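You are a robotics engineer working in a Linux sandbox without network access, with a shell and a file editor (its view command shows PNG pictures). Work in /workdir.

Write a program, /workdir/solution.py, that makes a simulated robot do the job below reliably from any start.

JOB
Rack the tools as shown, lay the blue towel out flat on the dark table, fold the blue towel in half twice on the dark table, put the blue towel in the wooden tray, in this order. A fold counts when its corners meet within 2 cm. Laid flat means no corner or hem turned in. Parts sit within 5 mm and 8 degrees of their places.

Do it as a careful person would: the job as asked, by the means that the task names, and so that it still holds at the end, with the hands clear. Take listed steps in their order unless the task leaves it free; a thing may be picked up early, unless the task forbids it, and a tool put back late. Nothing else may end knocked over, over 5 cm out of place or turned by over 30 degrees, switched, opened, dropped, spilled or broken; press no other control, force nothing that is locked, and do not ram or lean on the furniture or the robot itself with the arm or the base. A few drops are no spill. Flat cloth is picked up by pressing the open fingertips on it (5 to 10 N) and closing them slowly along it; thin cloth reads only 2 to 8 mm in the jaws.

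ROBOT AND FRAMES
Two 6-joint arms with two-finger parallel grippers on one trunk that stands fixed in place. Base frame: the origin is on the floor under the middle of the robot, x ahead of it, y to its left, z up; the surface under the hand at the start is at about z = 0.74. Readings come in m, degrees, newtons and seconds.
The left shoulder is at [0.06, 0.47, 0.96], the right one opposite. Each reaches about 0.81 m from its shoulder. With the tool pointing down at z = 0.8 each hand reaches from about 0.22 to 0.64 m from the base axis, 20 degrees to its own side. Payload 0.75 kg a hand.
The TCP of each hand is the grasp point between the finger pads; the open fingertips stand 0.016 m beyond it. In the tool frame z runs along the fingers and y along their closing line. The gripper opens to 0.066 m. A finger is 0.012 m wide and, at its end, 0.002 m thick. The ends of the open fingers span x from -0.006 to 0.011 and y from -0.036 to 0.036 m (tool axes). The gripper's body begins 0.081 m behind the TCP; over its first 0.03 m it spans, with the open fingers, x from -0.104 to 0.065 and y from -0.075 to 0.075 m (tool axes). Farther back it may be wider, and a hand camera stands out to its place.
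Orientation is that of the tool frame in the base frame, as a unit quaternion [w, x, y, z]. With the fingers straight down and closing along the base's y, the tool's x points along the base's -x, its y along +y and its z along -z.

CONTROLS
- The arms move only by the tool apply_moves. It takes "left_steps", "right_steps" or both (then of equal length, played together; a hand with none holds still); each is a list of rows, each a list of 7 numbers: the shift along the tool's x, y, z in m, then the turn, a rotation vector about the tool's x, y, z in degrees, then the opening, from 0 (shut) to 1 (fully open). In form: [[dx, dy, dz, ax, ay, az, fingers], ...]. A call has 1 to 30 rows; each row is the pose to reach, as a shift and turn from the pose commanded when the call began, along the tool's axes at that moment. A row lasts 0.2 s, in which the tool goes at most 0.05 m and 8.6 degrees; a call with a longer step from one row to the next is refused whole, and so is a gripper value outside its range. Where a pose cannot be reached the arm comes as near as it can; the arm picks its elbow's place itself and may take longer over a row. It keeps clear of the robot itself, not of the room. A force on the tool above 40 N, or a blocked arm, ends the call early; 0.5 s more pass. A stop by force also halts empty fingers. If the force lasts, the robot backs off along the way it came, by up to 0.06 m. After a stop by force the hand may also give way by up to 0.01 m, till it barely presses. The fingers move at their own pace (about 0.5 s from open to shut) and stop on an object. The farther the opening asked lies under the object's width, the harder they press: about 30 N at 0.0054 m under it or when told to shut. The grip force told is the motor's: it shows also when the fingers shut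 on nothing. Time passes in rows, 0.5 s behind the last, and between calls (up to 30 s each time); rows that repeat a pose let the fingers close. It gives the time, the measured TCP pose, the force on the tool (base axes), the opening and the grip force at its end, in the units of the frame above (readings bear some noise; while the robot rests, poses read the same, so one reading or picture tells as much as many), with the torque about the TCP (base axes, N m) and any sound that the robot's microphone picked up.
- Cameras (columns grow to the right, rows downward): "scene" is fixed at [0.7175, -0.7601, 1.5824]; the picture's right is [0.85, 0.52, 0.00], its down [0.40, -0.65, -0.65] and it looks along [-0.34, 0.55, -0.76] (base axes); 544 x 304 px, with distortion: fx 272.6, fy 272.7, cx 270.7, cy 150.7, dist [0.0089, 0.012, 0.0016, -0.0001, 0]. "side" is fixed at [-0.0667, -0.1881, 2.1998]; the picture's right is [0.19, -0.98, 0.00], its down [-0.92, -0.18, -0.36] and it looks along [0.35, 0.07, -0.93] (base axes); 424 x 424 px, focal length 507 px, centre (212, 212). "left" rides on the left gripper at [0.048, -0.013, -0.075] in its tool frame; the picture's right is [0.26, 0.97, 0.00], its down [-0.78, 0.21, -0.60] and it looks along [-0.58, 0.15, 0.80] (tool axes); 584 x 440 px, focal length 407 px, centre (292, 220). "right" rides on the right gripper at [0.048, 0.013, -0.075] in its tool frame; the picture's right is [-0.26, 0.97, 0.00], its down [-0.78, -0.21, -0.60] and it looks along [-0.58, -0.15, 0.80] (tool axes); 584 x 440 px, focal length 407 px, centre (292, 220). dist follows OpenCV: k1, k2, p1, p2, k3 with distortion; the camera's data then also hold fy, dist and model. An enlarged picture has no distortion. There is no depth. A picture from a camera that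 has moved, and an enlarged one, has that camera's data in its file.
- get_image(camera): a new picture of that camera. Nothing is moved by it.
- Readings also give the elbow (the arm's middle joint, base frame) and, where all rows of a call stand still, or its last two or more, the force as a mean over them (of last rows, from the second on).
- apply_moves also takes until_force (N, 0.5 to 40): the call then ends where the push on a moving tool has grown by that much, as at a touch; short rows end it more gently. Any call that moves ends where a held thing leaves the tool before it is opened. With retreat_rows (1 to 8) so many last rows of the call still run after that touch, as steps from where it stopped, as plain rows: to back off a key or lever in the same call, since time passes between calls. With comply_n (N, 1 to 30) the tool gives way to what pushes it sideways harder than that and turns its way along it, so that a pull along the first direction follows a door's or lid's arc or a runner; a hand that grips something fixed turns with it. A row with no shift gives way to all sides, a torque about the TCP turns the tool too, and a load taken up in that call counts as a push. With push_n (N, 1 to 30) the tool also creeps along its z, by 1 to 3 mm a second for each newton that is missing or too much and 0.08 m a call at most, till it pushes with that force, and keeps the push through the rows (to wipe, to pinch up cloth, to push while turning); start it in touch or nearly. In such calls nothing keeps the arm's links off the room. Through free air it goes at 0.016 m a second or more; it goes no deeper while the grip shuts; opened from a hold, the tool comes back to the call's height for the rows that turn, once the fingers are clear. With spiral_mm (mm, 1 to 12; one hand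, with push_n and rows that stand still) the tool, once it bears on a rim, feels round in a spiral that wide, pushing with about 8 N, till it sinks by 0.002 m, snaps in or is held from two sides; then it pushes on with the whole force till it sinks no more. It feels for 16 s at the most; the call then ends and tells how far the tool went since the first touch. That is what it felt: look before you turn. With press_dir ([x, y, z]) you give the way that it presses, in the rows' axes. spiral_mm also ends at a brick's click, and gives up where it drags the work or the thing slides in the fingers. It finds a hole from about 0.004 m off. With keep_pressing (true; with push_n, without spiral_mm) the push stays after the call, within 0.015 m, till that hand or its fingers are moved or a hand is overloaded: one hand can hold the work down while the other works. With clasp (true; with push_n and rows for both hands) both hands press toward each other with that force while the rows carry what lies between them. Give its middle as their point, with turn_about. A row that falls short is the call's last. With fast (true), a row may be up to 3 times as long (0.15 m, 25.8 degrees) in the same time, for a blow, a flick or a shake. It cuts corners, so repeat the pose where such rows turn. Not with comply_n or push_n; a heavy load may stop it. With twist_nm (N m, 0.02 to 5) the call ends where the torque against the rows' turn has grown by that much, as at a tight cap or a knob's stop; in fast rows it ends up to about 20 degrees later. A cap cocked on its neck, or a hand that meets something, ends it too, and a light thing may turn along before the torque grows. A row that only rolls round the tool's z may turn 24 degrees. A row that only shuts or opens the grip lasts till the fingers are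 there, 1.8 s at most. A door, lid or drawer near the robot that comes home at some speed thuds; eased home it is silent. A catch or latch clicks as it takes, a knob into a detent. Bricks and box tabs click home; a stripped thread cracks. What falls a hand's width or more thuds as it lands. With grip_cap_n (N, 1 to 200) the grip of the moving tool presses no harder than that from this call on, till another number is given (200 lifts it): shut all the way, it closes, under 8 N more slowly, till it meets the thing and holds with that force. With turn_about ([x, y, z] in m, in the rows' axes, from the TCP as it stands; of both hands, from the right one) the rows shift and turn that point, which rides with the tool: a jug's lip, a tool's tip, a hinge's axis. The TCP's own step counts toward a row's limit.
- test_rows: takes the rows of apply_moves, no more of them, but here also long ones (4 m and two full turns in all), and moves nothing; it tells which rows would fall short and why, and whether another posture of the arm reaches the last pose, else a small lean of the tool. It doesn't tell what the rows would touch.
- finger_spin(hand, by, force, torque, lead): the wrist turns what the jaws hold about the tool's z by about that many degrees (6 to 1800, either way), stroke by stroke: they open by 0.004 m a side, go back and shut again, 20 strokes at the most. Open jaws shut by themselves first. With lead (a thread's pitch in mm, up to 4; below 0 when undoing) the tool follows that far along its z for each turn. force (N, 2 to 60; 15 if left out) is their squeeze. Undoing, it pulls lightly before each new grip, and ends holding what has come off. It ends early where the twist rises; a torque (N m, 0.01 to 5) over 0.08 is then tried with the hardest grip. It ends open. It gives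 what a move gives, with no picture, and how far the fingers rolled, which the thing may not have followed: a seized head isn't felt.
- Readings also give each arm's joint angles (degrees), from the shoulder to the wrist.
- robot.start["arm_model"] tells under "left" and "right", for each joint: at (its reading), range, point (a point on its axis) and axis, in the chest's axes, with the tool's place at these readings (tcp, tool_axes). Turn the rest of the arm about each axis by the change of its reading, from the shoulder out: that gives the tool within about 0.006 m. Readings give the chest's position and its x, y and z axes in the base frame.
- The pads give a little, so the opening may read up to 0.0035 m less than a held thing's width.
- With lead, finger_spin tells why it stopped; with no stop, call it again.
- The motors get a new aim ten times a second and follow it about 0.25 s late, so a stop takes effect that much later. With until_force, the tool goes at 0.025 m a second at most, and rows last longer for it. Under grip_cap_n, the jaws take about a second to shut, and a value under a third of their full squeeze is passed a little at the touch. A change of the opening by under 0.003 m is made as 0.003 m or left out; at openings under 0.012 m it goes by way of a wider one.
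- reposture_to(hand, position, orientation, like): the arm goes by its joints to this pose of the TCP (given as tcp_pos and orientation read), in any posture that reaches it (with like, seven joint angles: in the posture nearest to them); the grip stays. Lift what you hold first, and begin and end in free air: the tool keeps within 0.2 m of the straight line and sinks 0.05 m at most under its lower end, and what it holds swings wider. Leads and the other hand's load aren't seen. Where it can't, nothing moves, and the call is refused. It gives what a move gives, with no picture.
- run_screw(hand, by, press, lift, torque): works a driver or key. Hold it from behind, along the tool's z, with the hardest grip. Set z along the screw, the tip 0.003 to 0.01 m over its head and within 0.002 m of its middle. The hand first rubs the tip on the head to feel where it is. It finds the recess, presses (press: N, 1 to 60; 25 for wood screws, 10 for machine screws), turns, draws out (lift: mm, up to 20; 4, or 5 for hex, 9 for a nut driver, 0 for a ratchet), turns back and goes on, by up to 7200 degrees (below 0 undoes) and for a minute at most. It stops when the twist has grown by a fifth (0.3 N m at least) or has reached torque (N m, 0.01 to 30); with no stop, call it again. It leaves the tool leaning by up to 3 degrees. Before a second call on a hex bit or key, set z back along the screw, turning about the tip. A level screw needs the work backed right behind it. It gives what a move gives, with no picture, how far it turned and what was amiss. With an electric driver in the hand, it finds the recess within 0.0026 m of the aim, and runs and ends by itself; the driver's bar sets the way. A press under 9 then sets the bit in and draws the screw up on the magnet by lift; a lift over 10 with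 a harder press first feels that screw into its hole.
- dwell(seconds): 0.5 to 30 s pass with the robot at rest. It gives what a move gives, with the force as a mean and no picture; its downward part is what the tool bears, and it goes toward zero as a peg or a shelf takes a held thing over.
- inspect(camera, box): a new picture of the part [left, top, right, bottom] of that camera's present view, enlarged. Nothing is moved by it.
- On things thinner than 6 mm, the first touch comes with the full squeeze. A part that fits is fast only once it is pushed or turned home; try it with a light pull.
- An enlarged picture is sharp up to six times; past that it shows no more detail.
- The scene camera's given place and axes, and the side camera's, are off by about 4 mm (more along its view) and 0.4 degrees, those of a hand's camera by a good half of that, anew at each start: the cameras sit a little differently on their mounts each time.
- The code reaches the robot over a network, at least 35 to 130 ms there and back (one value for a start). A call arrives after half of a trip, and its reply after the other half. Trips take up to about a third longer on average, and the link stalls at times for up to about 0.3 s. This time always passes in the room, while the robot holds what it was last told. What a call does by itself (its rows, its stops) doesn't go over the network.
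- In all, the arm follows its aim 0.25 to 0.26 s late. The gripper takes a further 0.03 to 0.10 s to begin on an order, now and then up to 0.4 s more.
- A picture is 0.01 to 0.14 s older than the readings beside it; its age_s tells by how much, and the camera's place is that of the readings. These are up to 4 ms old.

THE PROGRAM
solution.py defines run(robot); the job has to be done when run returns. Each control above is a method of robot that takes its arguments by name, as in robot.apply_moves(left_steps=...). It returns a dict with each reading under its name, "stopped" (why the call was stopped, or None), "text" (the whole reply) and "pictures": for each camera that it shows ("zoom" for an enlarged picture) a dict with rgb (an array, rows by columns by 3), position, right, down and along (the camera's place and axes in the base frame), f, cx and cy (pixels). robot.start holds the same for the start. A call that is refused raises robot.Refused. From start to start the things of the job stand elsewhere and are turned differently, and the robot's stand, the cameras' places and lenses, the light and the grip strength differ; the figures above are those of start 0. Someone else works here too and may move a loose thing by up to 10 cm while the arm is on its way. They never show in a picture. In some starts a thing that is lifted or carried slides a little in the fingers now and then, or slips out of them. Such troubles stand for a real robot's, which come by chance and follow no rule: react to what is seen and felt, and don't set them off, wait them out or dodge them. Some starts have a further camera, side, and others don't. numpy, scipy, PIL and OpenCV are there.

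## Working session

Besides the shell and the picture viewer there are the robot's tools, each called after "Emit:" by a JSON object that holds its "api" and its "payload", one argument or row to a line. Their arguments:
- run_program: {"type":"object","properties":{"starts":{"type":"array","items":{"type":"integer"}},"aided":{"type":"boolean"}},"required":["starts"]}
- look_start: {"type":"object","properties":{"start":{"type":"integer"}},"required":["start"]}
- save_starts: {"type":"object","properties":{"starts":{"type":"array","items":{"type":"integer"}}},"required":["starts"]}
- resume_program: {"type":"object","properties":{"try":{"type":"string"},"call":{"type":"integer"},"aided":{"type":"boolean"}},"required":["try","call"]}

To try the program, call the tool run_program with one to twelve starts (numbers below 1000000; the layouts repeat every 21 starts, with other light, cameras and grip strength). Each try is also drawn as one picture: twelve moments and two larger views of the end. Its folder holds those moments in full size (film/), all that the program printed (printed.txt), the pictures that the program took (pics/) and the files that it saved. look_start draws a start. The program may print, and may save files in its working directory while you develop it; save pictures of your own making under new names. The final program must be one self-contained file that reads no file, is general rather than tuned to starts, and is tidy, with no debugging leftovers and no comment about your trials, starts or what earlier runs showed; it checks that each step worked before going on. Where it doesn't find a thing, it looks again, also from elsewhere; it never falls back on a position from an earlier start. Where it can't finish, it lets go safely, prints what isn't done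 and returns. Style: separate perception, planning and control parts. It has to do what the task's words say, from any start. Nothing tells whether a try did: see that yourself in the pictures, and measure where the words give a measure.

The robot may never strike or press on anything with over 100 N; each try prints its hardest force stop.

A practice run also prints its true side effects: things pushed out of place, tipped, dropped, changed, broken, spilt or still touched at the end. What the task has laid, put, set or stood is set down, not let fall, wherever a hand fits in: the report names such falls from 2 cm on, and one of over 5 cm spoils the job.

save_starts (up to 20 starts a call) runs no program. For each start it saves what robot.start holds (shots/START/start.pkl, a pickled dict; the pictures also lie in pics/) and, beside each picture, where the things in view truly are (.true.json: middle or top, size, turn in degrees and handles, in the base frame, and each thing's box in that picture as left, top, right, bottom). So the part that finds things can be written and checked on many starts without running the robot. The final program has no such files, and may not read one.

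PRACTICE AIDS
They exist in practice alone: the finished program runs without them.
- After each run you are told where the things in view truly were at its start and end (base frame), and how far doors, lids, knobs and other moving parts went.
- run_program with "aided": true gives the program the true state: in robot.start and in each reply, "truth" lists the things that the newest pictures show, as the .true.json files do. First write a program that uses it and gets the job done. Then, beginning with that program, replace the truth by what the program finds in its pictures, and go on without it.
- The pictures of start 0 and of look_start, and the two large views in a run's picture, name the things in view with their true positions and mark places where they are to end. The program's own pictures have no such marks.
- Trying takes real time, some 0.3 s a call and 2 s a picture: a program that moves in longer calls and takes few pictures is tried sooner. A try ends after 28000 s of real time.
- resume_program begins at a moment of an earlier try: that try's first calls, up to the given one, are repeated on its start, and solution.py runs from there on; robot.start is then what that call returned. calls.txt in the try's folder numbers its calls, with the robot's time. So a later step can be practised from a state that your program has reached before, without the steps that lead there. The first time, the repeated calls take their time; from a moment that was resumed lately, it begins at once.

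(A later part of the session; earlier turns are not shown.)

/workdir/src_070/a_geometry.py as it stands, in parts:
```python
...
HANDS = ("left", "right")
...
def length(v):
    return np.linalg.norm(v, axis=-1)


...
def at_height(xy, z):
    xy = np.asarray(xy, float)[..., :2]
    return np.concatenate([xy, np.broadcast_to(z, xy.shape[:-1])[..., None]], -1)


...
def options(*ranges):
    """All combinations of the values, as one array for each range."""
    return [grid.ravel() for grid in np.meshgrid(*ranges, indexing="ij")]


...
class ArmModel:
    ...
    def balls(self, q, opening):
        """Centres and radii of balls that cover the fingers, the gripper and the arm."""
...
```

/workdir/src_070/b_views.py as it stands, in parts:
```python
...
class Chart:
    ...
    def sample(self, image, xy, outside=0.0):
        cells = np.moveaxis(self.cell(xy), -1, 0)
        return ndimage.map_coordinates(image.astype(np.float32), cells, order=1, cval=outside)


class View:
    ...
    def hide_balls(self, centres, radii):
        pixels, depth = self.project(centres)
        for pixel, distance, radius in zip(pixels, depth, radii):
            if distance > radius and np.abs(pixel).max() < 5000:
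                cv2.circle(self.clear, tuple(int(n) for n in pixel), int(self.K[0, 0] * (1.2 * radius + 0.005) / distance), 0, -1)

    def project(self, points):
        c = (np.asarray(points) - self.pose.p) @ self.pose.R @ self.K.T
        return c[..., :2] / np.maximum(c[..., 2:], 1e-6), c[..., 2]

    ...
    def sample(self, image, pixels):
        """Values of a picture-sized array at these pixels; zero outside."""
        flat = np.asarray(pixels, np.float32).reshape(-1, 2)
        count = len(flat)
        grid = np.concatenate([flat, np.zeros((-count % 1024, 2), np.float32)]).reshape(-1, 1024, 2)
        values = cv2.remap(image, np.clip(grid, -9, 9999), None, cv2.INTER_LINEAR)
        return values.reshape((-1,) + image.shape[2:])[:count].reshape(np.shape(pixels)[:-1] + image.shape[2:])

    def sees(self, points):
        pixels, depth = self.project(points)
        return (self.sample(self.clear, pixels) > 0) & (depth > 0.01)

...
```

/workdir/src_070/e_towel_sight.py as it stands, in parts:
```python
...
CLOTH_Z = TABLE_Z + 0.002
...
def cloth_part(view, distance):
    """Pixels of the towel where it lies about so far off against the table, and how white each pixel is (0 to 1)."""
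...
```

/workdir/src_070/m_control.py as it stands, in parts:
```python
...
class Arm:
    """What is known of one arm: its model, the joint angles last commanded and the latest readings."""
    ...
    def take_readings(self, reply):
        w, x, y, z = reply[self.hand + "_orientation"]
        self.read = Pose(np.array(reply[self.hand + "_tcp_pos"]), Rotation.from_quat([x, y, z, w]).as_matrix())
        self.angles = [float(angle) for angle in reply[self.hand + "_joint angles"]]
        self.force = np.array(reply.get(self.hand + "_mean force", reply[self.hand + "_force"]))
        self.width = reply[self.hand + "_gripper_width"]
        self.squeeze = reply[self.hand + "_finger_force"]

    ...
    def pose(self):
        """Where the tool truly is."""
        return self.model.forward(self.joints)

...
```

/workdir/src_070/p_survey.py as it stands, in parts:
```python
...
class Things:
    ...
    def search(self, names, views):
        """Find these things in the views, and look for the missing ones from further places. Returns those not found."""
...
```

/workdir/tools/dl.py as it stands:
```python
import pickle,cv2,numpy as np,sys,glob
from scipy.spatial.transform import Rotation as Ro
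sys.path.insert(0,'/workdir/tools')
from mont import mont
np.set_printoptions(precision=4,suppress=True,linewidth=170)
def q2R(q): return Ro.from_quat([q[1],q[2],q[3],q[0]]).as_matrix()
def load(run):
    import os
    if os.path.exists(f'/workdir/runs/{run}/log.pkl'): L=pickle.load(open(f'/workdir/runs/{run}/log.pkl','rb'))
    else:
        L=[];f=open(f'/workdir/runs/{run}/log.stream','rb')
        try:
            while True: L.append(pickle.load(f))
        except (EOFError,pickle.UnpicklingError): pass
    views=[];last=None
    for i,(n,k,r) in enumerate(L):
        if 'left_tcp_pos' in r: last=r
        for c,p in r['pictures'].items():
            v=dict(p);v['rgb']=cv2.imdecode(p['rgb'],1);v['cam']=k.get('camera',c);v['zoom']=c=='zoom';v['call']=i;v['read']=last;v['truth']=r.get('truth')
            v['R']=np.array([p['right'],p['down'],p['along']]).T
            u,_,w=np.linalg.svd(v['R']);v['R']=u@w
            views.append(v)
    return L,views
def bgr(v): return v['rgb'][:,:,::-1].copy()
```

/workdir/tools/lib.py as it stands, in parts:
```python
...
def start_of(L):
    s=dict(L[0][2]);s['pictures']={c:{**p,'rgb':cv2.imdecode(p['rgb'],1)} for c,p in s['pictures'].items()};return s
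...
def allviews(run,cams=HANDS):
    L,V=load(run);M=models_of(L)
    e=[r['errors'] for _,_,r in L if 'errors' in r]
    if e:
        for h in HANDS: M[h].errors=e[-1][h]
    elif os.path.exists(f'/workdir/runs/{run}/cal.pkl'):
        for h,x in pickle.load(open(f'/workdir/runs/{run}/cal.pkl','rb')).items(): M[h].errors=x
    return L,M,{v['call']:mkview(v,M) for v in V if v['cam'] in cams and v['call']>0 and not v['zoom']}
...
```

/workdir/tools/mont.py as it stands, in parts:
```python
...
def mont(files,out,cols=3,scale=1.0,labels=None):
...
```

```bash
cd /workdir; cat src/b_views.py | sed -n 1,140p
```

```text
# ======================================================================================
# Perception: views and calibration
# ======================================================================================

# One open finger's outline: (x, y, z) in the tool frame, y counted outward from its pad.
FINGER_SHAPE = np.array([[x, y, z] for z, xs, ys in ((0.017, (-0.007, 0.007), (0.0, 0.003)),
                                                     (-0.020, (-0.019, 0.019), (0.0, 0.013)),
                                                     (-0.050, (-0.029, 0.029), (0.0, 0.020)))
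                         for x in xs for y in ys])


class Chart:
    """A level grid over the table; rows run along x and columns along y."""

    def __init__(self, low, high, step):
        self.low, self.step = np.array(low[:2], float), step
        self.shape = tuple(int(n) + 1 for n in np.round((np.array(high[:2]) - self.low) / step))

    @classmethod
    def around(cls, centre, radius, step):
        return cls(np.asarray(centre)[:2] - radius, np.asarray(centre)[:2] + radius, step)

    def place(self, cells):
        return self.low + np.asarray(cells, float) * self.step

    def cell(self, xy):
        return (np.asarray(xy)[..., :2] - self.low) / self.step

    def places(self):
        return self.place(np.moveaxis(np.indices(self.shape), 0, -1))

    def sample(self, image, xy, outside=0.0):
        cells = np.moveaxis(self.cell(xy), -1, 0)
        return ndimage.map_coordinates(image.astype(np.float32), cells, order=1, cval=outside)


class View:
    """One picture with its camera. A hand camera's pose follows the calibration of its arm."""

    def __init__(self, picture, model=None, opening=MAX_OPENING):
        self.rgb = np.ascontiguousarray(picture["rgb"], np.uint8)
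        self.K = np.array([[picture["f"], 0.0, picture["cx"] - 0.5],
                           [0.0, picture.get("fy", picture["f"]), picture["cy"] - 0.5], [0.0, 0.0, 1.0]])
        if "dist" in picture:
            self.rgb = cv2.undistort(self.rgb, self.K, np.array(picture["dist"], float))
        self.size = self.rgb.shape[1::-1]
        self.model, self.pose = model, camera_pose(picture)
        self.clear = np.ones(self.rgb.shape[:2], np.uint8)
        self.edges = None
        if model is not None:
            self.joints = model.camera_joints(self.pose)
            self.update()
            self._hide_fingers(opening)

    def update(self):
        self.pose = self.model.true_camera(self.joints)
        self.tool = self.model.forward(self.joints + self.model.errors[:6])

    def _hide_fingers(self, opening):
        for side in (-1.0, 1.0):
            shape = (FINGER_SHAPE + [0.0, opening / 2, 0.0]) * [1.0, side, 1.0]
            self.hide(self.tool.p + shape @ self.tool.R.T, 8)

    def hide(self, points, margin=0):
        """Mark the outline of these points as blocked."""
        pixels, depth = self.project(points)
        if (depth > 0.005).sum() >= 3:
            hull = cv2.convexHull(np.clip(pixels[depth > 0.005], -5000, 5000).astype(np.int32))
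            cv2.fillPoly(self.clear, [hull], 0)
            cv2.polylines(self.clear, [hull], True, 0, 2 * margin + 1)
            self.edges = None

    def hide_balls(self, centres, radii):
        pixels, depth = self.project(centres)
        for pixel, distance, radius in zip(pixels, depth, radii):
            if distance > radius and np.abs(pixel).max() < 5000:
                cv2.circle(self.clear, tuple(int(n) for n in pixel), int(self.K[0, 0] * (1.2 * radius + 0.005) / distance), 0, -1)

    def project(self, points):
        c = (np.asarray(points) - self.pose.p) @ self.pose.R @ self.K.T
        return c[..., :2] / np.maximum(c[..., 2:], 1e-6), c[..., 2]

    def box_round(self, point, radius):
        """Left, top, right and bottom of the part of the picture that shows so much round the point."""
        pixel, depth = self.project(point)
        half = min(self.K[0, 0] * radius / depth, min(self.size) / 2 - 1)
        middle = np.clip(pixel, half, np.array(self.size) - half)
        return [int(n) for n in (*(middle - half), *(middle + half))]

    def rays(self, pixels):
        """Directions in the camera's own axes, scaled to unit depth."""
        return at_height(pixels, 1.0) @ np.linalg.inv(self.K).T

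    def on_level(self, pixels, z):
        d = self.rays(pixels) @ self.pose.R.T
        return self.pose.p + d * ((z - self.pose.p[2]) / d[..., 2])[..., None]

    def sample(self, image, pixels):
        """Values of a picture-sized array at these pixels; zero outside."""
        flat = np.asarray(pixels, np.float32).reshape(-1, 2)
        count = len(flat)
        grid = np.concatenate([flat, np.zeros((-count % 1024, 2), np.float32)]).reshape(-1, 1024, 2)
        values = cv2.remap(image, np.clip(grid, -9, 9999), None, cv2.INTER_LINEAR)
        return values.reshape((-1,) + image.shape[2:])[:count].reshape(np.shape(pixels)[:-1] + image.shape[2:])

    def sees(self, points):
        pixels, depth = self.project(points)
        return (self.sample(self.clear, pixels) > 0) & (depth > 0.01)

    def homography(self, chart, z):
        plane = np.array([[0.0, chart.step, chart.low[0]], [chart.step, 0.0, chart.low[1]], [0.0, 0.0, z]])
        return self.K @ self.pose.R.T @ (plane - np.outer(self.pose.p, UP))

    def flatten(self, image, chart, z=TABLE_Z):
        """A picture-sized array as it would lie on the chart at this height."""
        return cv2.warpPerspective(image, self.homography(chart, z), chart.shape[::-1],
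                                   flags=cv2.INTER_LINEAR | cv2.WARP_INVERSE_MAP)

    def steep_part(self, sine):
        """Mask of the clear pixels that look down at least this steeply."""
        rays = self.rays(np.moveaxis(np.indices(self.clear.shape)[::-1], 0, -1).astype(np.float32))
        return self.clear * (unit(rays) @ self.pose.R[2] < -sine)

    def coverage(self, chart, z=TABLE_Z, sine=0.25):
        """Which cells of the chart the view shows."""
        ahead = (at_height(chart.places(), z) - self.pose.p) @ self.pose.R[:, 2] > 0
        return (self.flatten(self.steep_part(sine) * 255, chart, z) > 250) & ahead


def masked_blur(image, mask, sigma):
    weight = mask.astype(np.float32)
    total = cv2.GaussianBlur(weight, (0, 0), sigma) + 1e-4
    if image.ndim == 3:
        weight, total = weight[..., None], total[..., None]
    return cv2.GaussianBlur(image * weight, (0, 0), sigma) / total


def grain_map(view, chart):
    """The table's grain on the chart with even contrast, and the mask of where it is seen."""
    rgb = view.rgb.astype(np.float32)
```

```bash
cd /workdir; for r in 070_start113 070_start112 070_start123; do ls -l --time-style=full-iso runs/$r | cut -c30-110; tail -2 runs/$r/o.txt | cut -c1-150; done; head -c 600 runs/070_start113/log.stream | strings | head -3
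```

```text
2827 1970-01-01 00:00:00.000000000 +0000 calls.txt
4096 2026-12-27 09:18:22.010239737 +0000 film
1010 1970-01-01 00:00:00.000000000 +0000 film.png
4505 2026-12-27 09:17:43.512760786 +0000 log.stream
3109 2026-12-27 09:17:41.530238257 +0000 o.txt
2288 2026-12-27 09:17:41.476823748 +0000 pics
  20 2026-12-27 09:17:43.512760786 +0000 printed.txt
3305 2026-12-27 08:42:20.630477350 +0000 solution.py
[553 761s] STAGE 4 4 [0.1905 0.144 ] misfit 0.0075 D01 5 D23 6 D03 9 D12 5 max 10
[553 761s] DONE

26098 1970-01-01 00:00:00.000000000 +0000 calls.txt
 4096 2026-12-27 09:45:23.654299007 +0000 film
15806 1970-01-01 00:00:00.000000000 +0000 film.png
84730 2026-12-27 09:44:07.474084105 +0000 log.stream
72755 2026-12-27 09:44:07.474084105 +0000 o.txt
36864 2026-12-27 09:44:02.984997882 +0000 pics
   18 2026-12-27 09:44:07.474084105 +0000 printed.txt
63305 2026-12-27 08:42:54.950437004 +0000 solution.py
[1118 1249s] TROUBLE the towel is out of reach ['fold_and_store', 'spread', 'lay_doubled', 'hold_two_points', 'pick_heap']
[1119 1251s] time cap

8406 1970-01-01 00:00:00.000000000 +0000 calls.txt
4096 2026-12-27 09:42:57.166293653 +0000 film
2067 1970-01-01 00:00:00.000000000 +0000 film.png
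7324 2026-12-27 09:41:57.845748731 +0000 log.stream
8163 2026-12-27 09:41:57.862291485 +0000 o.txt
0480 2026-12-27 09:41:26.497174930 +0000 pics
  17 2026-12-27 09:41:57.862291485 +0000 printed.txt
3305 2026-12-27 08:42:18.518443036 +0000 solution.py
[779 1237s] pinched right 3.1/30
[784 1250s] time capbash: strings: command not found
```

```bash
cd /workdir; for s in 112 118; do grep -n -E "hems|hung|edge|far |pulled|Slip|LOST|no pinch|MAP|TROUBLE" runs/070_start$s/o.txt | cut -c1-210 | head -22; echo; done; cat tools/lib.py | head -60
```

```text
195:[264 310s] MAP 2 share 0.183 misfit 0.0520 un 18.16 [0.2288 0.132 ] [np.float64(2.4), np.float64(2.9), np.float64(2.7), np.float64(1.3), np.float64(0.9)] [ 707 -349  742] [ 746 -250  752] [ 662 -241  781] [
199:[280 345s] tip Corner(place=array([ 0.4454, -0.0285]), inward=array([ 0.4134, -0.9105]), long_edge=array([ 0.9334, -0.3589]), flaw=np.float64(0.4898480496015637)) 0.2743717802898018 [402 -98 769] [453 -26 7
202:[299 385s] tip Corner(place=array([ 0.359 , -0.0022]), inward=array([ 0.513 , -0.8584]), long_edge=array([ 0.949 , -0.3153]), flaw=np.float64(0.5642506108392655)) 0.35584574389887363 [ 596 -180  741] [ 652 
206:[314 413s] hung [ 225 -196  848] [ 228 -244  956] [175  19 788] [213 119 972] open 0.28
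209:[329 437s] MAP 3 share 0.581 misfit 0.1068 un 9.32 [0.3754 0.2527] [np.float64(0.6), np.float64(0.3), np.float64(2.5), np.float64(1.9), np.float64(1.8), np.float64(2.2)] [ 377 -189  741] [ 491 -272  741] [2
210:[329 437s] hems [(np.float64(0.35698502167878876), [(array([0.2955, 0.0293]), np.float64(0.26783298646841125)), (array([ 0.4865, -0.2722]), np.float64(0.6223475115055231))]), (np.float64(0.36125643954950387
215:[342 459s] hung 0.51 [ 444 -213  929] [ 499 -224  958] [503 113 964] [491  78 764] open 0.2
216:[344 464s] edge [ 240 -184  740] [ 216 -228  744] [223 111 742] [448  65 741] open 0.56 [array([225.,  94., 762.]), array([ 225., -204.,  764.])]
217:[349 471s] far left [0.428 0.063] [ 241 -183  736] [ 215 -229  743] [259  75 653] [430  68 741] open 0.5
218:[368 499s] MAP 3 share 0.015 misfit 0.0149 un 21.89 [0.0781 0.0263] [np.float64(3.8), np.float64(74.4)] [ 306 -113   24] [203   9  56] [319 181   1] [299 104  26] open 0.25
219:[368 499s] TROUBLE the towel is out of reach ['fold_and_store', 'spread', 'lay_doubled', 'hold_two_points', 'pick_heap']
220:[374 507s] MAP 3 share 0.016 misfit 0.0164 un 21.86 [0.0842 0.0274] [np.float64(3.1), np.float64(15.2), np.float64(15.9)] [ 306 -113   24] [203   9  56] [319 181   1] [299 104  26] open 0.25
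221:[374 507s] TROUBLE the towel is out of reach ['fold_and_store', 'spread', 'lay_doubled', 'hold_two_points', 'pick_heap']
222:[380 515s] MAP 3 share 0.017 misfit 0.0158 un 21.85 [0.083 0.027] [np.float64(2.9), np.float64(21.9), np.float64(12.2)] [ 306 -113   24] [203   9  56] [319 181   1] [299 104  26] open 0.25
223:[380 515s] TROUBLE the towel is out of reach ['fold_and_store', 'spread', 'lay_doubled', 'hold_two_points', 'pick_heap']
224:[386 523s] MAP 3 share 0.016 misfit 0.0158 un 21.86 [0.0827 0.0261] [np.float64(3.0), np.float64(27.3)] [ 306 -113   24] [203   9  56] [319 181   1] [299 104  26] open 0.25
225:[386 523s] TROUBLE the towel is out of reach ['fold_and_store', 'spread', 'lay_doubled', 'hold_two_points', 'pick_heap']
226:[392 531s] MAP 3 share 0.017 misfit 0.0161 un 21.85 [0.0837 0.0272] [np.float64(3.0), np.float64(11.7)] [ 306 -113   24] [203   9  56] [319 181   1] [299 104  26] open 0.25
227:[392 531s] TROUBLE the towel is out of reach ['fold_and_store', 'spread', 'lay_doubled', 'hold_two_points', 'pick_heap']
228:[398 539s] MAP 3 share 0.017 misfit 0.0156 un 21.86 [0.0822 0.027 ] [np.float64(3.0), np.float64(17.9)] [ 306 -113   24] [203   9  56] [319 181   1] [299 104  26] open 0.25
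229:[398 539s] TROUBLE the towel is out of reach ['fold_and_store', 'spread', 'lay_doubled', 'hold_two_points', 'pick_heap']
230:[404 547s] MAP 3 share 0.016 misfit 0.0170 un 21.86 [0.0826 0.0274] [np.float64(3.1), np.float64(65.0), np.float64(30.7)] [ 306 -113   24] [203   9  56] [319 181   1] [299 104  26] open 0.25

113:[156 191s]    ! {'left hand out of reach, approached as far as the arm can': "row 9 (row 9: the arm can't take that pose from this posture; short by 0.032 m and 5.0 degrees)"}
185:[246 349s] TROUBLE the jigger cannot be brought to its place ['_run_code', '<module>', 'run', 'main', 'rack']
243:[324 438s] MAP 2 share 0.168 misfit 0.0582 un 18.48 [0.2001 0.1341] [np.float64(2.0), np.float64(5.0), np.float64(1.0), np.float64(2.2)] [ 640 -542  743] [ 710 -460  758] [ 700 -489  769] [ 534 -547  741] o
247:[342 479s] tip Corner(place=array([0.4325, 0.0105]), inward=array([ 0.4518, -0.8921]), long_edge=array([ 0.7586, -0.6515]), flaw=np.float64(3.6009971265565275)) 0.3028272515542997 [396 -80 741] [434  21 751
250:[361 519s] tip Corner(place=array([ 0.317 , -0.0675]), inward=array([ 0.9411, -0.3381]), long_edge=array([0.9721, 0.2346]), flaw=np.float64(2.3810774118487594)) 0.3592722378259089 [ 597 -130  741] [ 680 -20
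254:[376 546s] hung [ 269 -214  893] [ 219 -310 1012] [250 -21 876] [220  65 990] open 0.26
257:[392 578s] MAP 3 share 0.314 misfit 0.0482 un 15.24 [0.405  0.1306] [np.float64(2.3), np.float64(2.0), np.float64(0.4), np.float64(1.9), np.float64(1.5), np.float64(1.5)] [ 434 -206  741] [ 501 -321  745] [
258:[392 578s] hems [(np.float64(0.3198446843989168), [(array([ 0.4269, -0.0118]), np.float64(0.4184891717517146)), (array([ 0.4602, -0.3314]), 2.0)]), (np.float64(0.2881380717925581), [(array([ 0.4269, -0.0118
262:[404 596s] hung 0.5 [ 515 -249  848] [ 505 -334  920] [515  -2 764] [508  75 981] open 0.22
263:[406 600s] edge [ 370 -250  752] [ 292 -311  775] [445  -8 741] [236  70 766] open 0.55 [array([226.,  43., 762.]), array([ 226., -272.,  762.])]
264:[411 606s] far left [ 0.4385 -0.0135] [ 369 -251  753] [ 292 -311  775] [445  -8 741] [248  70 737] open 0.56
265:[432 639s] MAP 4 share 0.574 misfit 0.0954 un 9.48 [0.3745 0.2287] [np.float64(1.2), np.float64(2.3), np.float64(0.3), np.float64(2.3)] [ 365 -251  751] [ 282 -317  775] [446  -9 741] [238  80 730] open 0.6
266:[432 639s] no pinch plan
267:[440 656s] MAP 4 share 0.572 misfit 0.0955 un 9.50 [0.3778 0.2288] [np.float64(1.2), np.float64(2.2), np.float64(0.3), np.float64(2.3)] [ 365 -251  751] [ 282 -317  775] [446  -9 741] [238  80 730] open 0.6
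268:[440 656s] hems [(np.float64(0.32949336454136113), [(array([ 0.4397, -0.0127]), np.float64(0.3258118231295418)), (array([ 0.3069, -0.3143]), 2.0)])]
274:[454 676s] hung 0.5 [ 475 -209 1009] [ 533 -258  942] [516  50 966] [462  15 761] open 0.23
275:[456 681s] edge [ 226 -255  762] [ 269 -259  768] [242  48 748] [409  16 741] open 0.42 [array([225.,  26., 760.]), array([ 225., -253.,  765.])]
276:[461 687s] far left [0.4115 0.006 ] [ 226 -257  762] [ 270 -263  766] [183  21 689] [403  15 741] open 0.46
277:[479 712s] MAP 3 share 0.025 misfit 0.0165 un 21.67 [0.09   0.0405] [] [309 -16  14] [229 -15   9] [337 147   6] [406 -35   1] open 0.33
278:[479 712s] TROUBLE the towel is out of reach ['fold_and_store', 'spread', 'lay_doubled', 'hold_two_points', 'pick_heap']
279:[484 718s] MAP 3 share 0.025 misfit 0.0154 un 21.66 [0.09   0.0405] [] [309 -16  14] [229 -15   9] [337 147   6] [406 -35   1] open 0.33
280:[484 718s] TROUBLE the towel is out of reach ['fold_and_store', 'spread', 'lay_doubled', 'hold_two_points', 'pick_heap']

import sys,glob,os
os.environ.setdefault('OMP_NUM_THREADS','1');os.environ.setdefault('OPENBLAS_NUM_THREADS','1')
sys.path.insert(0,'/workdir/tools')
from dl import *
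for f in sorted(glob.glob('/workdir/src/*.py')): exec(compile(open(f).read(),f,'exec'))
def start_of(L):
    s=dict(L[0][2]);s['pictures']={c:{**p,'rgb':cv2.imdecode(p['rgb'],1)} for c,p in s['pictures'].items()};return s
def models_of(L):
    s=start_of(L);return {h:ArmModel(h,s) for h in HANDS}
def mkview(v,models):
    h=v['cam'];V=View(v,models.get(h),v['read'][h+'_gripper_width'] if h in HANDS else 0);V.call=v['call'];V.cam=h;V.truth=v.get('truth');V.read=v['read'];return V

def allviews(run,cams=HANDS):
    L,V=load(run);M=models_of(L)
    e=[r['errors'] for _,_,r in L if 'errors' in r]
    if e:
        for h in HANDS: M[h].errors=e[-1][h]
    elif os.path.exists(f'/workdir/runs/{run}/cal.pkl'):
        for h,x in pickle.load(open(f'/workdir/runs/{run}/cal.pkl','rb')).items(): M[h].errors=x
    return L,M,{v['call']:mkview(v,M) for v in V if v['cam'] in cams and v['call']>0 and not v['zoom']}
def tr(v,name):
    for t in v.truth or []:
        if t['name']==name and 'top' not in t: return t
def up(im): return np.ascontiguousarray(im[::-1,::-1,::-1] if im.ndim==3 else im[::-1,::-1])
def truth(L,last=False):
    T={}
    for _,_,r in (L if last else L[::-1]):
        for t in r.get('truth') or []: T[t['name']+('T' if 'top' in t else '')]=t
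    return T
```

```bash
cd /workdir/tools; cat > cov.py <<'EOF'
from lib import *
import re
def cover(view,y):
    spots=at_height(np.stack(options(np.arange(0.30,0.441,0.005),y+np.arange(-0.14,0.141,0.005)),-1),CLOTH_Z)
    cloth=view.sample(cloth_part(view,length(view.pose.p-spots.mean(0)))[0],view.project(spots)[0])>0
    seen=view.sees(spots)
    return cloth,seen,spots
ims=[];lab=[]
for run in sorted(glob.glob('/workdir/runs/'+sys.argv[1]+'_*')):
    run=os.path.basename(run)
    lines=[l for l in open('/workdir/runs/%s/o.txt'%run) if re.search(r'\] edge \[',l)]
    if not lines: continue
    L,M,V=allviews(run,('scene',))
    for l in lines:
        n=int(l[1:].split()[0]);c=max(c for c in V if c<=n);v=V[c]
        tips=re.findall(r'array\(\[([^\]]*)\]',l);y=np.mean([float(t.split(',')[1]) for t in tips])/1e3
        for h in HANDS:
            A=Arm(h,start_of(L));A.model=M[h];A.take_readings(v.read);v.hide_balls(*A.model.balls(A.joints,A.width))
        cloth,seen,spots=cover(v,y)
        op=re.search(r'open ([\d.]+)',l).group(1)
        print(run,c,n,'open',op,'cover %.2f seen %.2f raw %.2f'%(cloth[seen].mean(),seen.mean(),cloth.mean()))
        im=v.rgb.copy();im[v.clear==0]//=2
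        for q,k in zip(v.project(spots[::5])[0],cloth[::5]):
            if not k: cv2.circle(im,tuple(int(x) for x in q),0,(255,0,0),-1)
        ims.append(np.ascontiguousarray(im[20:200,170:400,::-1]));lab.append('%s:%d'%(run[-3:],c))
mont(ims[:24],'/workdir/view/a.png',6,1.1,lab[:24])
EOF
rm -f ../view/a.png; time python cov.py 070 2>&1 | tail -40
```

```text
070_start112 344 344 open 0.56 cover 0.68 seen 1.00 raw 0.68
070_start113 315 315 open 0.6 cover 0.91 seen 1.00 raw 0.91
070_start113 403 403 open 0.89 cover 1.00 seen 1.00 raw 1.00
070_start114 368 368 open 0.76 cover 0.99 seen 0.94 raw 0.96
070_start114 413 413 open 0.85 cover 1.00 seen 0.93 raw 0.97
070_start115 403 403 open 0.74 cover 0.98 seen 0.85 raw 0.96
070_start115 448 448 open 0.86 cover 1.00 seen 0.84 raw 0.97
070_start116 371 371 open 0.42 cover 0.19 seen 0.71 raw 0.26
070_start116 423 423 open 0.67 cover 0.45 seen 0.51 raw 0.36
070_start116 484 484 open 0.88 cover 1.00 seen 0.66 raw 0.88
070_start117 419 419 open 0.81 cover 1.00 seen 0.50 raw 0.67
070_start117 495 495 open 0.86 cover 1.00 seen 0.34 raw 0.56
070_start118 406 406 open 0.55 cover 0.58 seen 0.81 raw 0.63
070_start118 456 456 open 0.42 cover 0.23 seen 0.85 raw 0.28
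070_start119 447 447 open 0.75 cover 0.95 seen 0.35 raw 0.60
070_start119 514 514 open 0.87 cover 1.00 seen 0.30 raw 0.66
070_start119 649 649 open 0.28 cover 0.09 seen 0.38 raw 0.04
070_start119 814 814 open 0.84 cover 1.00 seen 0.35 raw 0.55
070_start119 861 861 open 0.84 cover 1.00 seen 0.27 raw 0.65
070_start120 339 339 open 0.81 cover 1.00 seen 0.94 raw 0.99
070_start120 549 549 open 0.8 cover 1.00 seen 0.95 raw 0.99
070_start120 797 797 open 0.82 cover 1.00 seen 0.94 raw 1.00
070_start121 384 384 open 0.48 cover 0.33 seen 1.00 raw 0.33
070_start121 582 582 open 0.86 cover 0.99 seen 1.00 raw 0.99
070_start121 643 643 open 0.78 cover 1.00 seen 1.00 raw 1.00
070_start122 331 331 open 0.73 cover 0.95 seen 1.00 raw 0.95
070_start122 607 607 open 0.79 cover 1.00 seen 1.00 raw 1.00
070_start122 652 652 open 0.82 cover 1.00 seen 1.00 raw 1.00
070_start122 697 697 open 0.85 cover 1.00 seen 1.00 raw 1.00
070_start122 742 742 open 0.85 cover 1.00 seen 1.00 raw 1.00
070_start122 787 787 open 0.86 cover 1.00 seen 1.00 raw 1.00
070_start122 832 832 open 0.86 cover 1.00 seen 1.00 raw 1.00
070_start123 438 438 open 0.81 cover 1.00 seen 0.45 raw 0.63
070_start123 567 567 open 0.34 cover 0.29 seen 0.20 raw 0.15
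070_start123 708 708 open 0.42 cover 0.48 seen 0.35 raw 0.27
real	0m18.596s
user	0m17.350s
sys	0m1.224s
```

View /workdir/view/a.png

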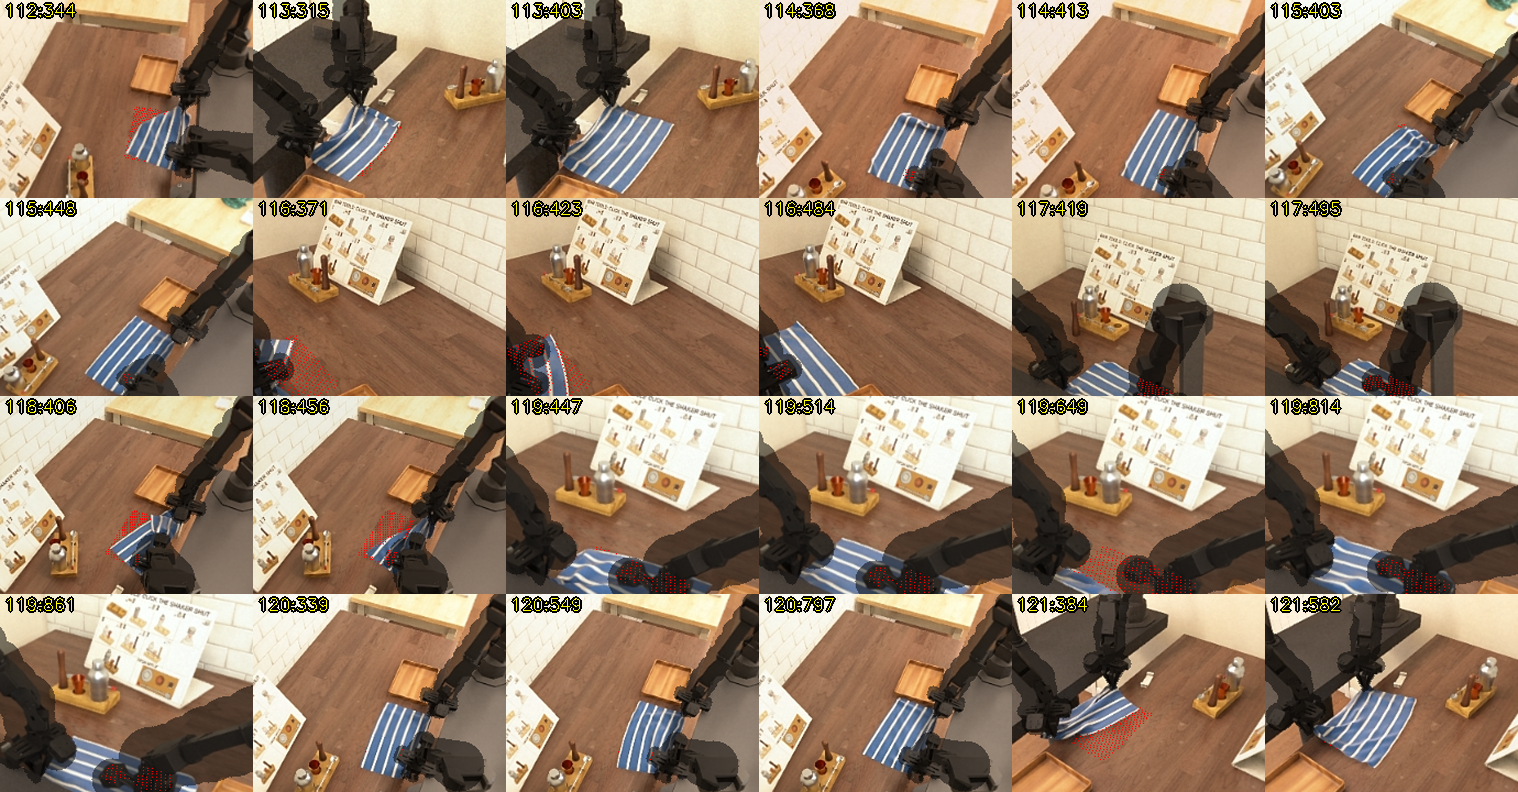

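```bash
cd /workdir; cat src/p_survey.py src/q_rack.py
```

```text
# ======================================================================================
# Control: first look round
# ======================================================================================

# Views for the calibration and the first search: spot on the table (y toward the hand's own
# side), yaw (toward that side), pitch, distance and lean.
SURVEY = (((0.46, 0.06), -55.0, 32.0, 0.42, 0.0),
          ((0.47, 0.16), -100.0, 18.0, 0.38, 10.0),
          ((0.42, 0.36), -120.0, 12.0, 0.38, -10.0),
          ((0.58, 0.26), -25.0, 28.0, 0.40, 12.0),
          ((0.38, 0.22), -20.0, 2.0, 0.34, -12.0),
          ((0.45, 0.44), 35.0, 15.0, 0.38, 0.0),
          ((0.55, 0.46), 0.0, 26.0, 0.40, -12.0),
          ((0.38, 0.50), -15.0, 10.0, 0.42, 0.0),
          ((0.38, 0.48), -85.0, 10.0, 0.42, 0.0))


def survey(body):
    """Look over the table with both hands and calibrate the arms on those views."""
    views = []
    for (x, y), yaw, pitch, distance, lean in SURVEY:
        goals = {hand: model.inverse(model.looking_at((x, SIDE[hand] * y, TABLE_Z), SIDE[hand] * yaw, pitch, distance, SIDE[hand] * lean))
                 for hand, model in body.models.items()}
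        body.glide(goals, hold=2, grips=dict.fromkeys(HANDS, MAX_OPENING))
        views += [body.look(hand) for hand in HANDS]
    calibrate(body.models, views)
    body.room.wall_y = free_width(views)
    return views


# Where on the table each thing is sought at first, as two corners, and the least fit by which it counts as seen.
TOOL_AREA = ((0.27, -0.15), (0.72, 0.66))
AREAS = dict(dict.fromkeys(SHAPES, TOOL_AREA), leaflet=((0.60, -0.20), (0.95, 0.60)), tray=((0.30, -0.65), (0.72, -0.05)))
LEAST_FIT = dict(dict.fromkeys(SHAPES, 0.5), stand=0.7, strainer=0.42, spoon=0.28)


class Things:
    """Where the rigid things are, as last seen; the room's solids follow."""

    def __init__(self, body):
        self.body, self.poses = body, {}

    def put(self, name, pose):
        self.poses[name] = pose
        self.body.room.solids[name] = solids_of(SHAPES[name], pose)

    def forget(self, name):
        self.poses.pop(name, None)
        self.body.room.solids.pop(name, None)

    def view_of(self, target, distance, pitch=15.0, avoid=(), hands=HANDS, subject=None):
        """A view from the nearer hand that can take it, or None."""
        for hand in sorted(hands, key=lambda hand: length(target - self.body.models[hand].shoulder)):
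            planner = self.body.planners[hand]
            goal = planner.viewpoint(target, distance, pitch, avoid=avoid, subject=subject)
            if goal is not None:
                self.body.travel({hand: goal}, hold=2, grips=None if len(planner.load) else {hand: MAX_OPENING})
                return self.body.look(hand)
        return None

    def seek(self, name, views, area):
        """Whether the views show the thing standing in that area; if so, its pose is noted."""
        taken = [solid for other, solids in self.body.room.solids.items() if other != name for solid in solids]
        found = find(SHAPES[name], views, *area, taken)
        note('seek', name, found and (round(found.fit, 2), found.pose.p))  #DEV
        if found is None or found.fit < LEAST_FIT[name]:
            return False
        self.put(name, found.pose)
        return True

    def search(self, names, views):
        """Find these things in the views, and look for the missing ones from further places. Returns those not found."""
        missing = [name for name in names if not self.seek(name, views, AREAS[name])]
        for pitch, along, out in product((25.0, 8.0), (0.75, 0.5, 0.25), (0.15, 0.7)):
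            if not missing:
                break
            low, high = np.array(AREAS[missing[0]])
            view = self.view_of(at_height(low + (out, along) * (high - low), TABLE_Z), 0.36, pitch)
            views = views + [view] * (view is not None)
            missing = [name for name in missing if not (view and any(self.seek(name, some, AREAS[name]) for some in ([view], views)))]
        return missing

    def sight_again(self, name):
        """Whether the thing is found by a new look: at its last place, round that, or anywhere."""
        if name not in self.poses:
            return not self.search([name], [])
        view = self.view_of(self.poses[name].p, 0.36, 10.0)
        found = view and align_standing(SHAPES[name], self.poses[name], [view], 0.003)
        note('again', name, found and round(found.fit, 2))  #DEV
        if not found or found.fit < LEAST_FIT[name]:
            return self.relocate(name, self.poses[name].p)
        self.put(name, found.pose)
        return True

    def relocate(self, name, near, height=0.0):
        """Whether a thing that is not where it was is found again: round this place at first, else anywhere."""
        self.forget(name)
        self.body.room.solids[name] = [Solid(near, TABLE_Z + max(SHAPES[name].height, height), radius=0.1 + SHAPES[name].reach)]
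        views = []
        for pitch in (12.0, 28.0):
            view = self.view_of(at_height(near, TABLE_Z), 0.36, pitch, [view.pose.p for view in views])
            views += [view] * (view is not None)
        return (bool(views) and self.seek(name, views, (near[:2] - 0.14, near[:2] + 0.14))) or not self.search([name], views)


# ======================================================================================
# Control: racking the tools
# ======================================================================================

# Shifts from a seat's estimated place at which a part is tried, one after the other.
SEAT_SEARCH = 0.0025 * direction(np.arange(6) * 144.0)


class Hold:
    """A part in a hand. Its pose in the tool frame follows the changes that the hand's pictures show."""

    def __init__(self, name, move, held, origin, view):
        self.name, self.hand, self.spin, self.held, self.origin = name, move.hand, move.spin, held, origin
        self.shape, self.pivot = SHAPES[name], PARTS[name].pivot
        self.seen = align_held(self.shape, held, self.pivot, view, 0.0015)

    def update(self, view):
        before = self.seen.pose
        unmoved = fit_of(self.shape, within(view.tool, before), [view])
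        starts = [(0.0, 0.001)] + [(drop, 0.003) for drop in (0.0, 0.007, 0.014, 0.021) if unmoved < 0.75 * self.seen.fit]
        found = max((align_held(self.shape, Pose(before.p - drop * view.tool.R[2], before.R), self.pivot, view, slide) for drop, slide in starts),
                    key=lambda found: found.fit)
        self.log = '%.2f %.2f %.2f' % (self.seen.fit, unmoved, found.fit)  #DEV
        if found.fit > max(unmoved + 0.12, 0.7 * self.seen.fit):
            R = found.pose.R @ before.R.T
            self.held, self.seen = within(Pose(found.pose.p - R @ before.p, R), self.held), found


class Racking:
    """Brings the parts to their seats one by one."""

    def __init__(self, body, things):
        self.body, self.arms, self.planners = body, body.arms, body.planners
        self.things, self.poses = things, things.poses
        self.racked = []
        self.rests = {}
        self.hold = self.watch_box = None

    def note_rests(self):
        """Each hand is to wait where it is now while the other one works."""
        self.rests = {hand: arm.command for hand, arm in self.arms.items()}

    def check_grip(self, hand, name):
        if not 0.55 * PARTS[name].width < self.arms[hand].width < PARTS[name].width + 0.006:
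            raise Slip

    def hover(self, hand, tool, opening):
        self.body.travel({hand: self.body.models[hand].inverse(tool)}, hold=2, grips={hand: opening}, gap=0.02,
                         opening=max(opening, self.arms[hand].width))

    def rise(self, hand, height):
        """Go plumb up, as far as the joints allow of this height."""
        arm = self.arms[hand]
        ease = arm.model.ease(arm.model.straight(arm.joints, raised(arm.pose, height)))
        self.body.steer({hand: raised(arm.pose, height * np.cumprod(ease[1:] > min(ease[0], 0.0) - 1.0).mean())})

    def sight(self, name, view, shift):
        """Note the standing thing's place afresh from this view."""
        found = align_standing(SHAPES[name], self.poses[name], [view], shift)
        note('sight', name, round(found.fit, 2), (found.pose.p - self.poses[name].p) * 1e3)  #DEV
        if found.fit < LEAST_FIT[name]:
            raise Slip
        self.things.put(name, found.pose)

    def look_past(self, hold, update=True):
        """A view from the hand, with its part marked as blocking it; first see how that lies in the fingers now."""
        self.check_grip(hold.hand, hold.name)
        view = self.body.look(hold.hand)
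        if update and PARTS[hold.name].free_axis == 2:
            was = hold.held  #DEV
            hold.update(view)
            now = hold.held; note('held', hold.log, *(() if now is was else (((now.p + now.R @ hold.pivot - was.p - was.R @ hold.pivot) * 1e3).round(1), to_rotvec(now.R @ was.R.T).round(1), told(self.body, hold.name, within(view.tool, now)))))  #DEV
        self.planners[hold.hand].load = load_of(hold.name, hold.held)
        view.hide(outline_of(hold.shape, within(view.tool, hold.held)), 3)
        return view

    def pick(self, name, move):
        """Take the part from where it stands, and lift it."""
        hand, part, arm = move.hand, PARTS[name], self.arms[move.hand]

        def grasp():
            return tool_for(name, self.poses[name], move.held, move.spin)

        self.hover(hand, raised(grasp(), HOVER + 0.01), opening_for(name, PICK_SPARE))
        self.sight(name, self.body.look(hand), 0.004)
        entry = TIP_LENGTH - (move.held.p + move.held.R @ part.pivot)[2] + SHAPES[name].height - part.pivot[2] + 0.002
        self.body.steer({hand: raised(grasp(), entry + 0.016)})
        self.sight(name, self.body.look(hand), 0.002)
        self.body.home_in(hand, raised(grasp(), entry), (arm.width - part.width) / 4)
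        if self.body.sink(hand, grasp(), 4.5)[0] > 0.004:
            self.rise(hand, HOVER)
            raise Slip
        self.body.set_grips({hand: part.width + 0.002}, grip_cap_n=NO_CAP)
        self.body.set_grips({hand: 0.0})
        self.check_grip(hand, name)
        held = relative(arm.pose, self.poses[name])
        hold = self.hold = Hold(name, move, Pose(held.p - [0.0, (held.p + held.R @ part.pivot)[1], 0.0], held.R), self.poses[name], self.body.look(hand))
        note('gripped %.4f fit %.2f' % (arm.width, hold.seen.fit), ((hold.seen.pose.p + hold.seen.pose.R @ part.pivot - hold.held.p - hold.held.R @ part.pivot) * 1e3).round(1), told(self.body, name, within(arm.pose, hold.held)))  #DEV
        self.things.forget(name)
        if name == "spoon":
            self.body.room.solids.setdefault("spoon rest", [Solid(hold.origin.p, TABLE_Z + REST_TOP, (0.05, 0.016), bearing(hold.origin.R[:, 0]))])
        self.rise(hand, HOVER)
        self.look_past(hold)

    def move_stand(self, pose):
        """Note a new place of the stand, with what is in it."""
        before = self.poses["stand"]
        for name in ["stand"] + self.racked:
            self.things.put(name, within(pose, relative(before, self.poses[name])))

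    def follow_stand(self, view):
        """Note the stand's place afresh if the view shows it clearly. Returns False if it is plainly not there."""
        for name in self.racked:
            view.hide(outline_of(SHAPES[name], self.poses[name]), 3)
        shown = view.sees(outline_of(SHAPES["stand"], self.poses["stand"])).sum()
        found = align_standing(SHAPES["stand"], self.poses["stand"], [view], 0.0012)
        note('stand %.2f %d' % (found.fit, shown), ((found.pose.p - self.poses['stand'].p) * 1e3).round(1), told(self.body, 'stand', found.pose))  #DEV
        if found.fit > 0.6 and shown > 15:
            self.move_stand(found.pose)
        return found.fit > 0.3 or shown < 60

    def find_stand(self):
        """Look for the stand round its last place."""
        group = {name: self.poses[name] for name in ["stand"] + self.racked}
        for name in self.racked:
            self.things.forget(name)
        found = self.things.relocate("stand", group["stand"].p, 0.16 * bool(self.racked)) and self.poses["stand"]
        self.poses.update(group)
        self.move_stand(found or group["stand"])

    def side_view(self, name):
        """An enlarged view of the part's seat from the idle hand; None if that cannot see it."""
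        hand, rim = OTHER[self.hold.hand], raised(seat_of(name, self.poses), PARTS[name].depth).p
        if self.watch_box is None:
            view = self.things.view_of(rim, 0.26, 55.0, hands=[hand], subject=below(name) + ("stand",))
            if view is None:
                return None
            self.watch_box = view.box_round(rim + 0.01 * UP, 0.06)
        view = self.body.look(hand, self.watch_box)
        for other in set(self.racked) - set(below(name)):
            if length((self.poses[other].p - view.pose.p)[:2]) < length((rim - view.pose.p)[:2]):
                view.hide(outline_of(SHAPES[other], self.poses[other]), 3)
        return view

    def back_off(self, hold, on_rim):
        """Lift a part that does not go in. Returns whether it was seen how far off it stood, and its hold put right by that."""
        name, arm, part = hold.name, self.arms[hold.hand], PARTS[hold.name]
        tool, touching = arm.pose, on_rim and part.free_axis == 2 and self.side_view(name)
        seat = seat_of(name, self.poses)
        self.rise(hold.hand, seat.p[2] + part.depth + 0.033 - within(tool, hold.held).p[2])
        self.look_past(hold)
        if not touching:
            return False
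        clear = self.side_view(name)
        clear.hide(outline_of(hold.shape, within(arm.pose, hold.held)), 6)
        support = align_end(SHAPES[part.support], self.poses[part.support], clear, top=True)
        skew = seat_of(name, {part.support: support.pose}).p - seat.p
        expected = within(tool, hold.held)
        hide_edges_of(touching, clear)
        foot = align_end(hold.shape, Pose(at_height(expected.p + skew, seat.p[2] + part.depth), expected.R), touching, top=False)
        note('SIDE %.2f %.2f' % (support.fit, foot.fit), 'skew', (skew * 1e3).round(1), 'off', ((foot.pose.p - skew - seat.p) * 1e3).round(1), 'was', ((expected.p - seat.p) * 1e3).round(1))  #DEV
        if min(support.fit, foot.fit) < 0.28:
            return False
        hold.held = relative(tool, Pose(foot.pose.p - skew, expected.R))
        return True

    def insert(self, hold):
        """Bring the held part over its seat, and down into it. Returns whether it has gone home."""
        name, hand, part = hold.name, hold.hand, PARTS[hold.name]

        def home(shift=(0.0, 0.0)):
            seat = seat_of(name, self.poses)
            return tool_for(name, Pose(seat.p + at_height(shift, 0.0), seat.R), hold.held, spin)

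        for _ in range(3):
            spin = placing_spin(self.planners[hand], name, seat_of(name, self.poses), hold.held)[0]
            self.hover(hand, raised(home(), part.depth + 0.033), 0.0)
            if self.follow_stand(self.look_past(hold)):
                break
            self.find_stand()
        self.body.steer({hand: raised(home(), part.depth + 0.018)})
        self.follow_stand(self.look_past(hold, update=False))
        seen, self.watch_box = True, None
        for count, shift in enumerate(SEAT_SEARCH):
            shift = shift * (0.3 if seen else 1.0) * (count > seen)
            self.body.home_in(hand, raised(home(shift), part.depth), 0.0008)
            self.check_grip(hand, name)
            self.body.look(hand); note('above', offset(self.body, name))  #DEV
            left, click = self.body.sink(hand, home(shift), 4.0 + 3.0 * count * part.clicks + 2.0 * (part.free_axis != 2), 0.01)
            if part.clicks and not click and left < 0.6 * part.depth:
                left, click = self.body.sink(hand, home(shift), min(18.0 + 5.0 * count, 28.0), 0.008)
            self.body.look(hand); note('in %.1f' % (left * 1e3), click, offset(self.body, name))  #DEV
            if click or (not part.clicks and left < 0.45 * min(part.depth, 0.011)):
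                return True
            seen = self.back_off(hold, abs(left - part.depth) < 0.005)
        return False

    def put_back(self, hold):
        """Stand the held part where it was taken from."""
        tool = tool_for(hold.name, hold.origin, hold.held, hold.spin)
        self.stand_back(OTHER[hold.hand])
        self.hover(hold.hand, raised(tool, HOVER), 0.0)
        self.body.steer({hold.hand: raised(tool, 0.008)})
        self.body.sink(hold.hand, tool, 3.0, 0.02)
        self.body.set_grips({hold.hand: PARTS[hold.name].width + 0.003}, 4)
        self.let_go(hold)
        self.things.put(hold.name, hold.origin)

    def free_hand(self):
        """If a part is still in the fingers, put it back."""
        if self.hold is not None and self.arms[self.hold.hand].width > 0.3 * PARTS[self.hold.name].width:
            self.put_back(self.hold)
        elif self.hold is not None:
            self.planners[self.hold.hand].load, self.hold = np.zeros((0, 4)), None

    def stand_back(self, hand):
        if np.abs(self.arms[hand].command - self.rests[hand]).max() > 2.0:
            self.body.travel({hand: self.rests[hand]})

    def let_go(self, hold):
        self.planners[hold.hand].load, self.hold = np.zeros((0, 4)), None
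        self.body.set_grips({hold.hand: opening_for(hold.name, 0.005)})
        self.rise(hold.hand, HOVER + 0.01)

    def is_seated(self, name, hand):
        """Whether the part shows at its seat, from where the hand is or else from a better place."""
        self.things.put(name, seat_of(name, self.poses))
        self.racked.append(name)
        for pitch in (None, 10.0, 25.0)[PARTS[name].free_axis != 2:]:
            view = self.body.look(hand) if pitch is None else self.things.view_of(self.poses[name].p, 0.24, pitch)
            if view is None:
                continue
            shown = Slice(SHAPES[name], TABLE_Z + STAND_TOP - self.poses[name].p[2], 1.0)
            found = align_standing(shown, self.poses[name], [view], 0.002)
            if pitch is not None:
                self.follow_stand(view)
            off = found.pose.p - seat_of(name, self.poses).p
            note('check %.2f' % found.fit, (off @ self.poses['stand'].R * 1e3).round(1), told(self.body, name, found.pose), 'SEAT', seated(self.body, name))  #DEV
            if found.fit > 0.8 * LEAST_FIT[name] and length(off) < 0.006:
                self.things.put(name, found.pose)
                return True
        self.racked.remove(name)
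        return False

    def try_move(self, name, move):
        """Whether the part is in its seat after this move."""
        note('== RACK', name, move.hand, move.spin, round(move.cost, 1), 'tilt %.0f' % np.degrees(np.arccos(-move.held.R[2, 2])))  #DEV
        try:
            self.stand_back(OTHER[move.hand])
            self.pick(name, move)
            if self.insert(self.hold):
                self.let_go(self.hold)
                return self.is_seated(name, move.hand)
        except (Slip, Trouble):
            note('SLIP', traceback.format_exc().split('\n')[-5].strip(), self.arms[move.hand].width, self.body.robot.truth.get(NAMES[name]))  #DEV
            if self.hold is None and self.arms[move.hand].grip == 0:
                self.body.set_grips({move.hand: MAX_OPENING})
                self.rise(move.hand, HOVER)
        self.free_hand()
        return False

    def rack(self, name):
        """Bring the part to its seat."""
        for _ in range(5):
            if name not in self.poses and self.things.search([name], []):
                raise Trouble("the %s is not found" % name)
            move = plan_move(self.planners, name, self.poses[name], seat_of(name, self.poses))
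            if move and self.try_move(name, move):
                return
            self.things.relocate(name, self.poses[name].p if name in self.poses else self.arms[move.hand].pose.p)
        raise Trouble("the %s cannot be brought to its place" % name)
```

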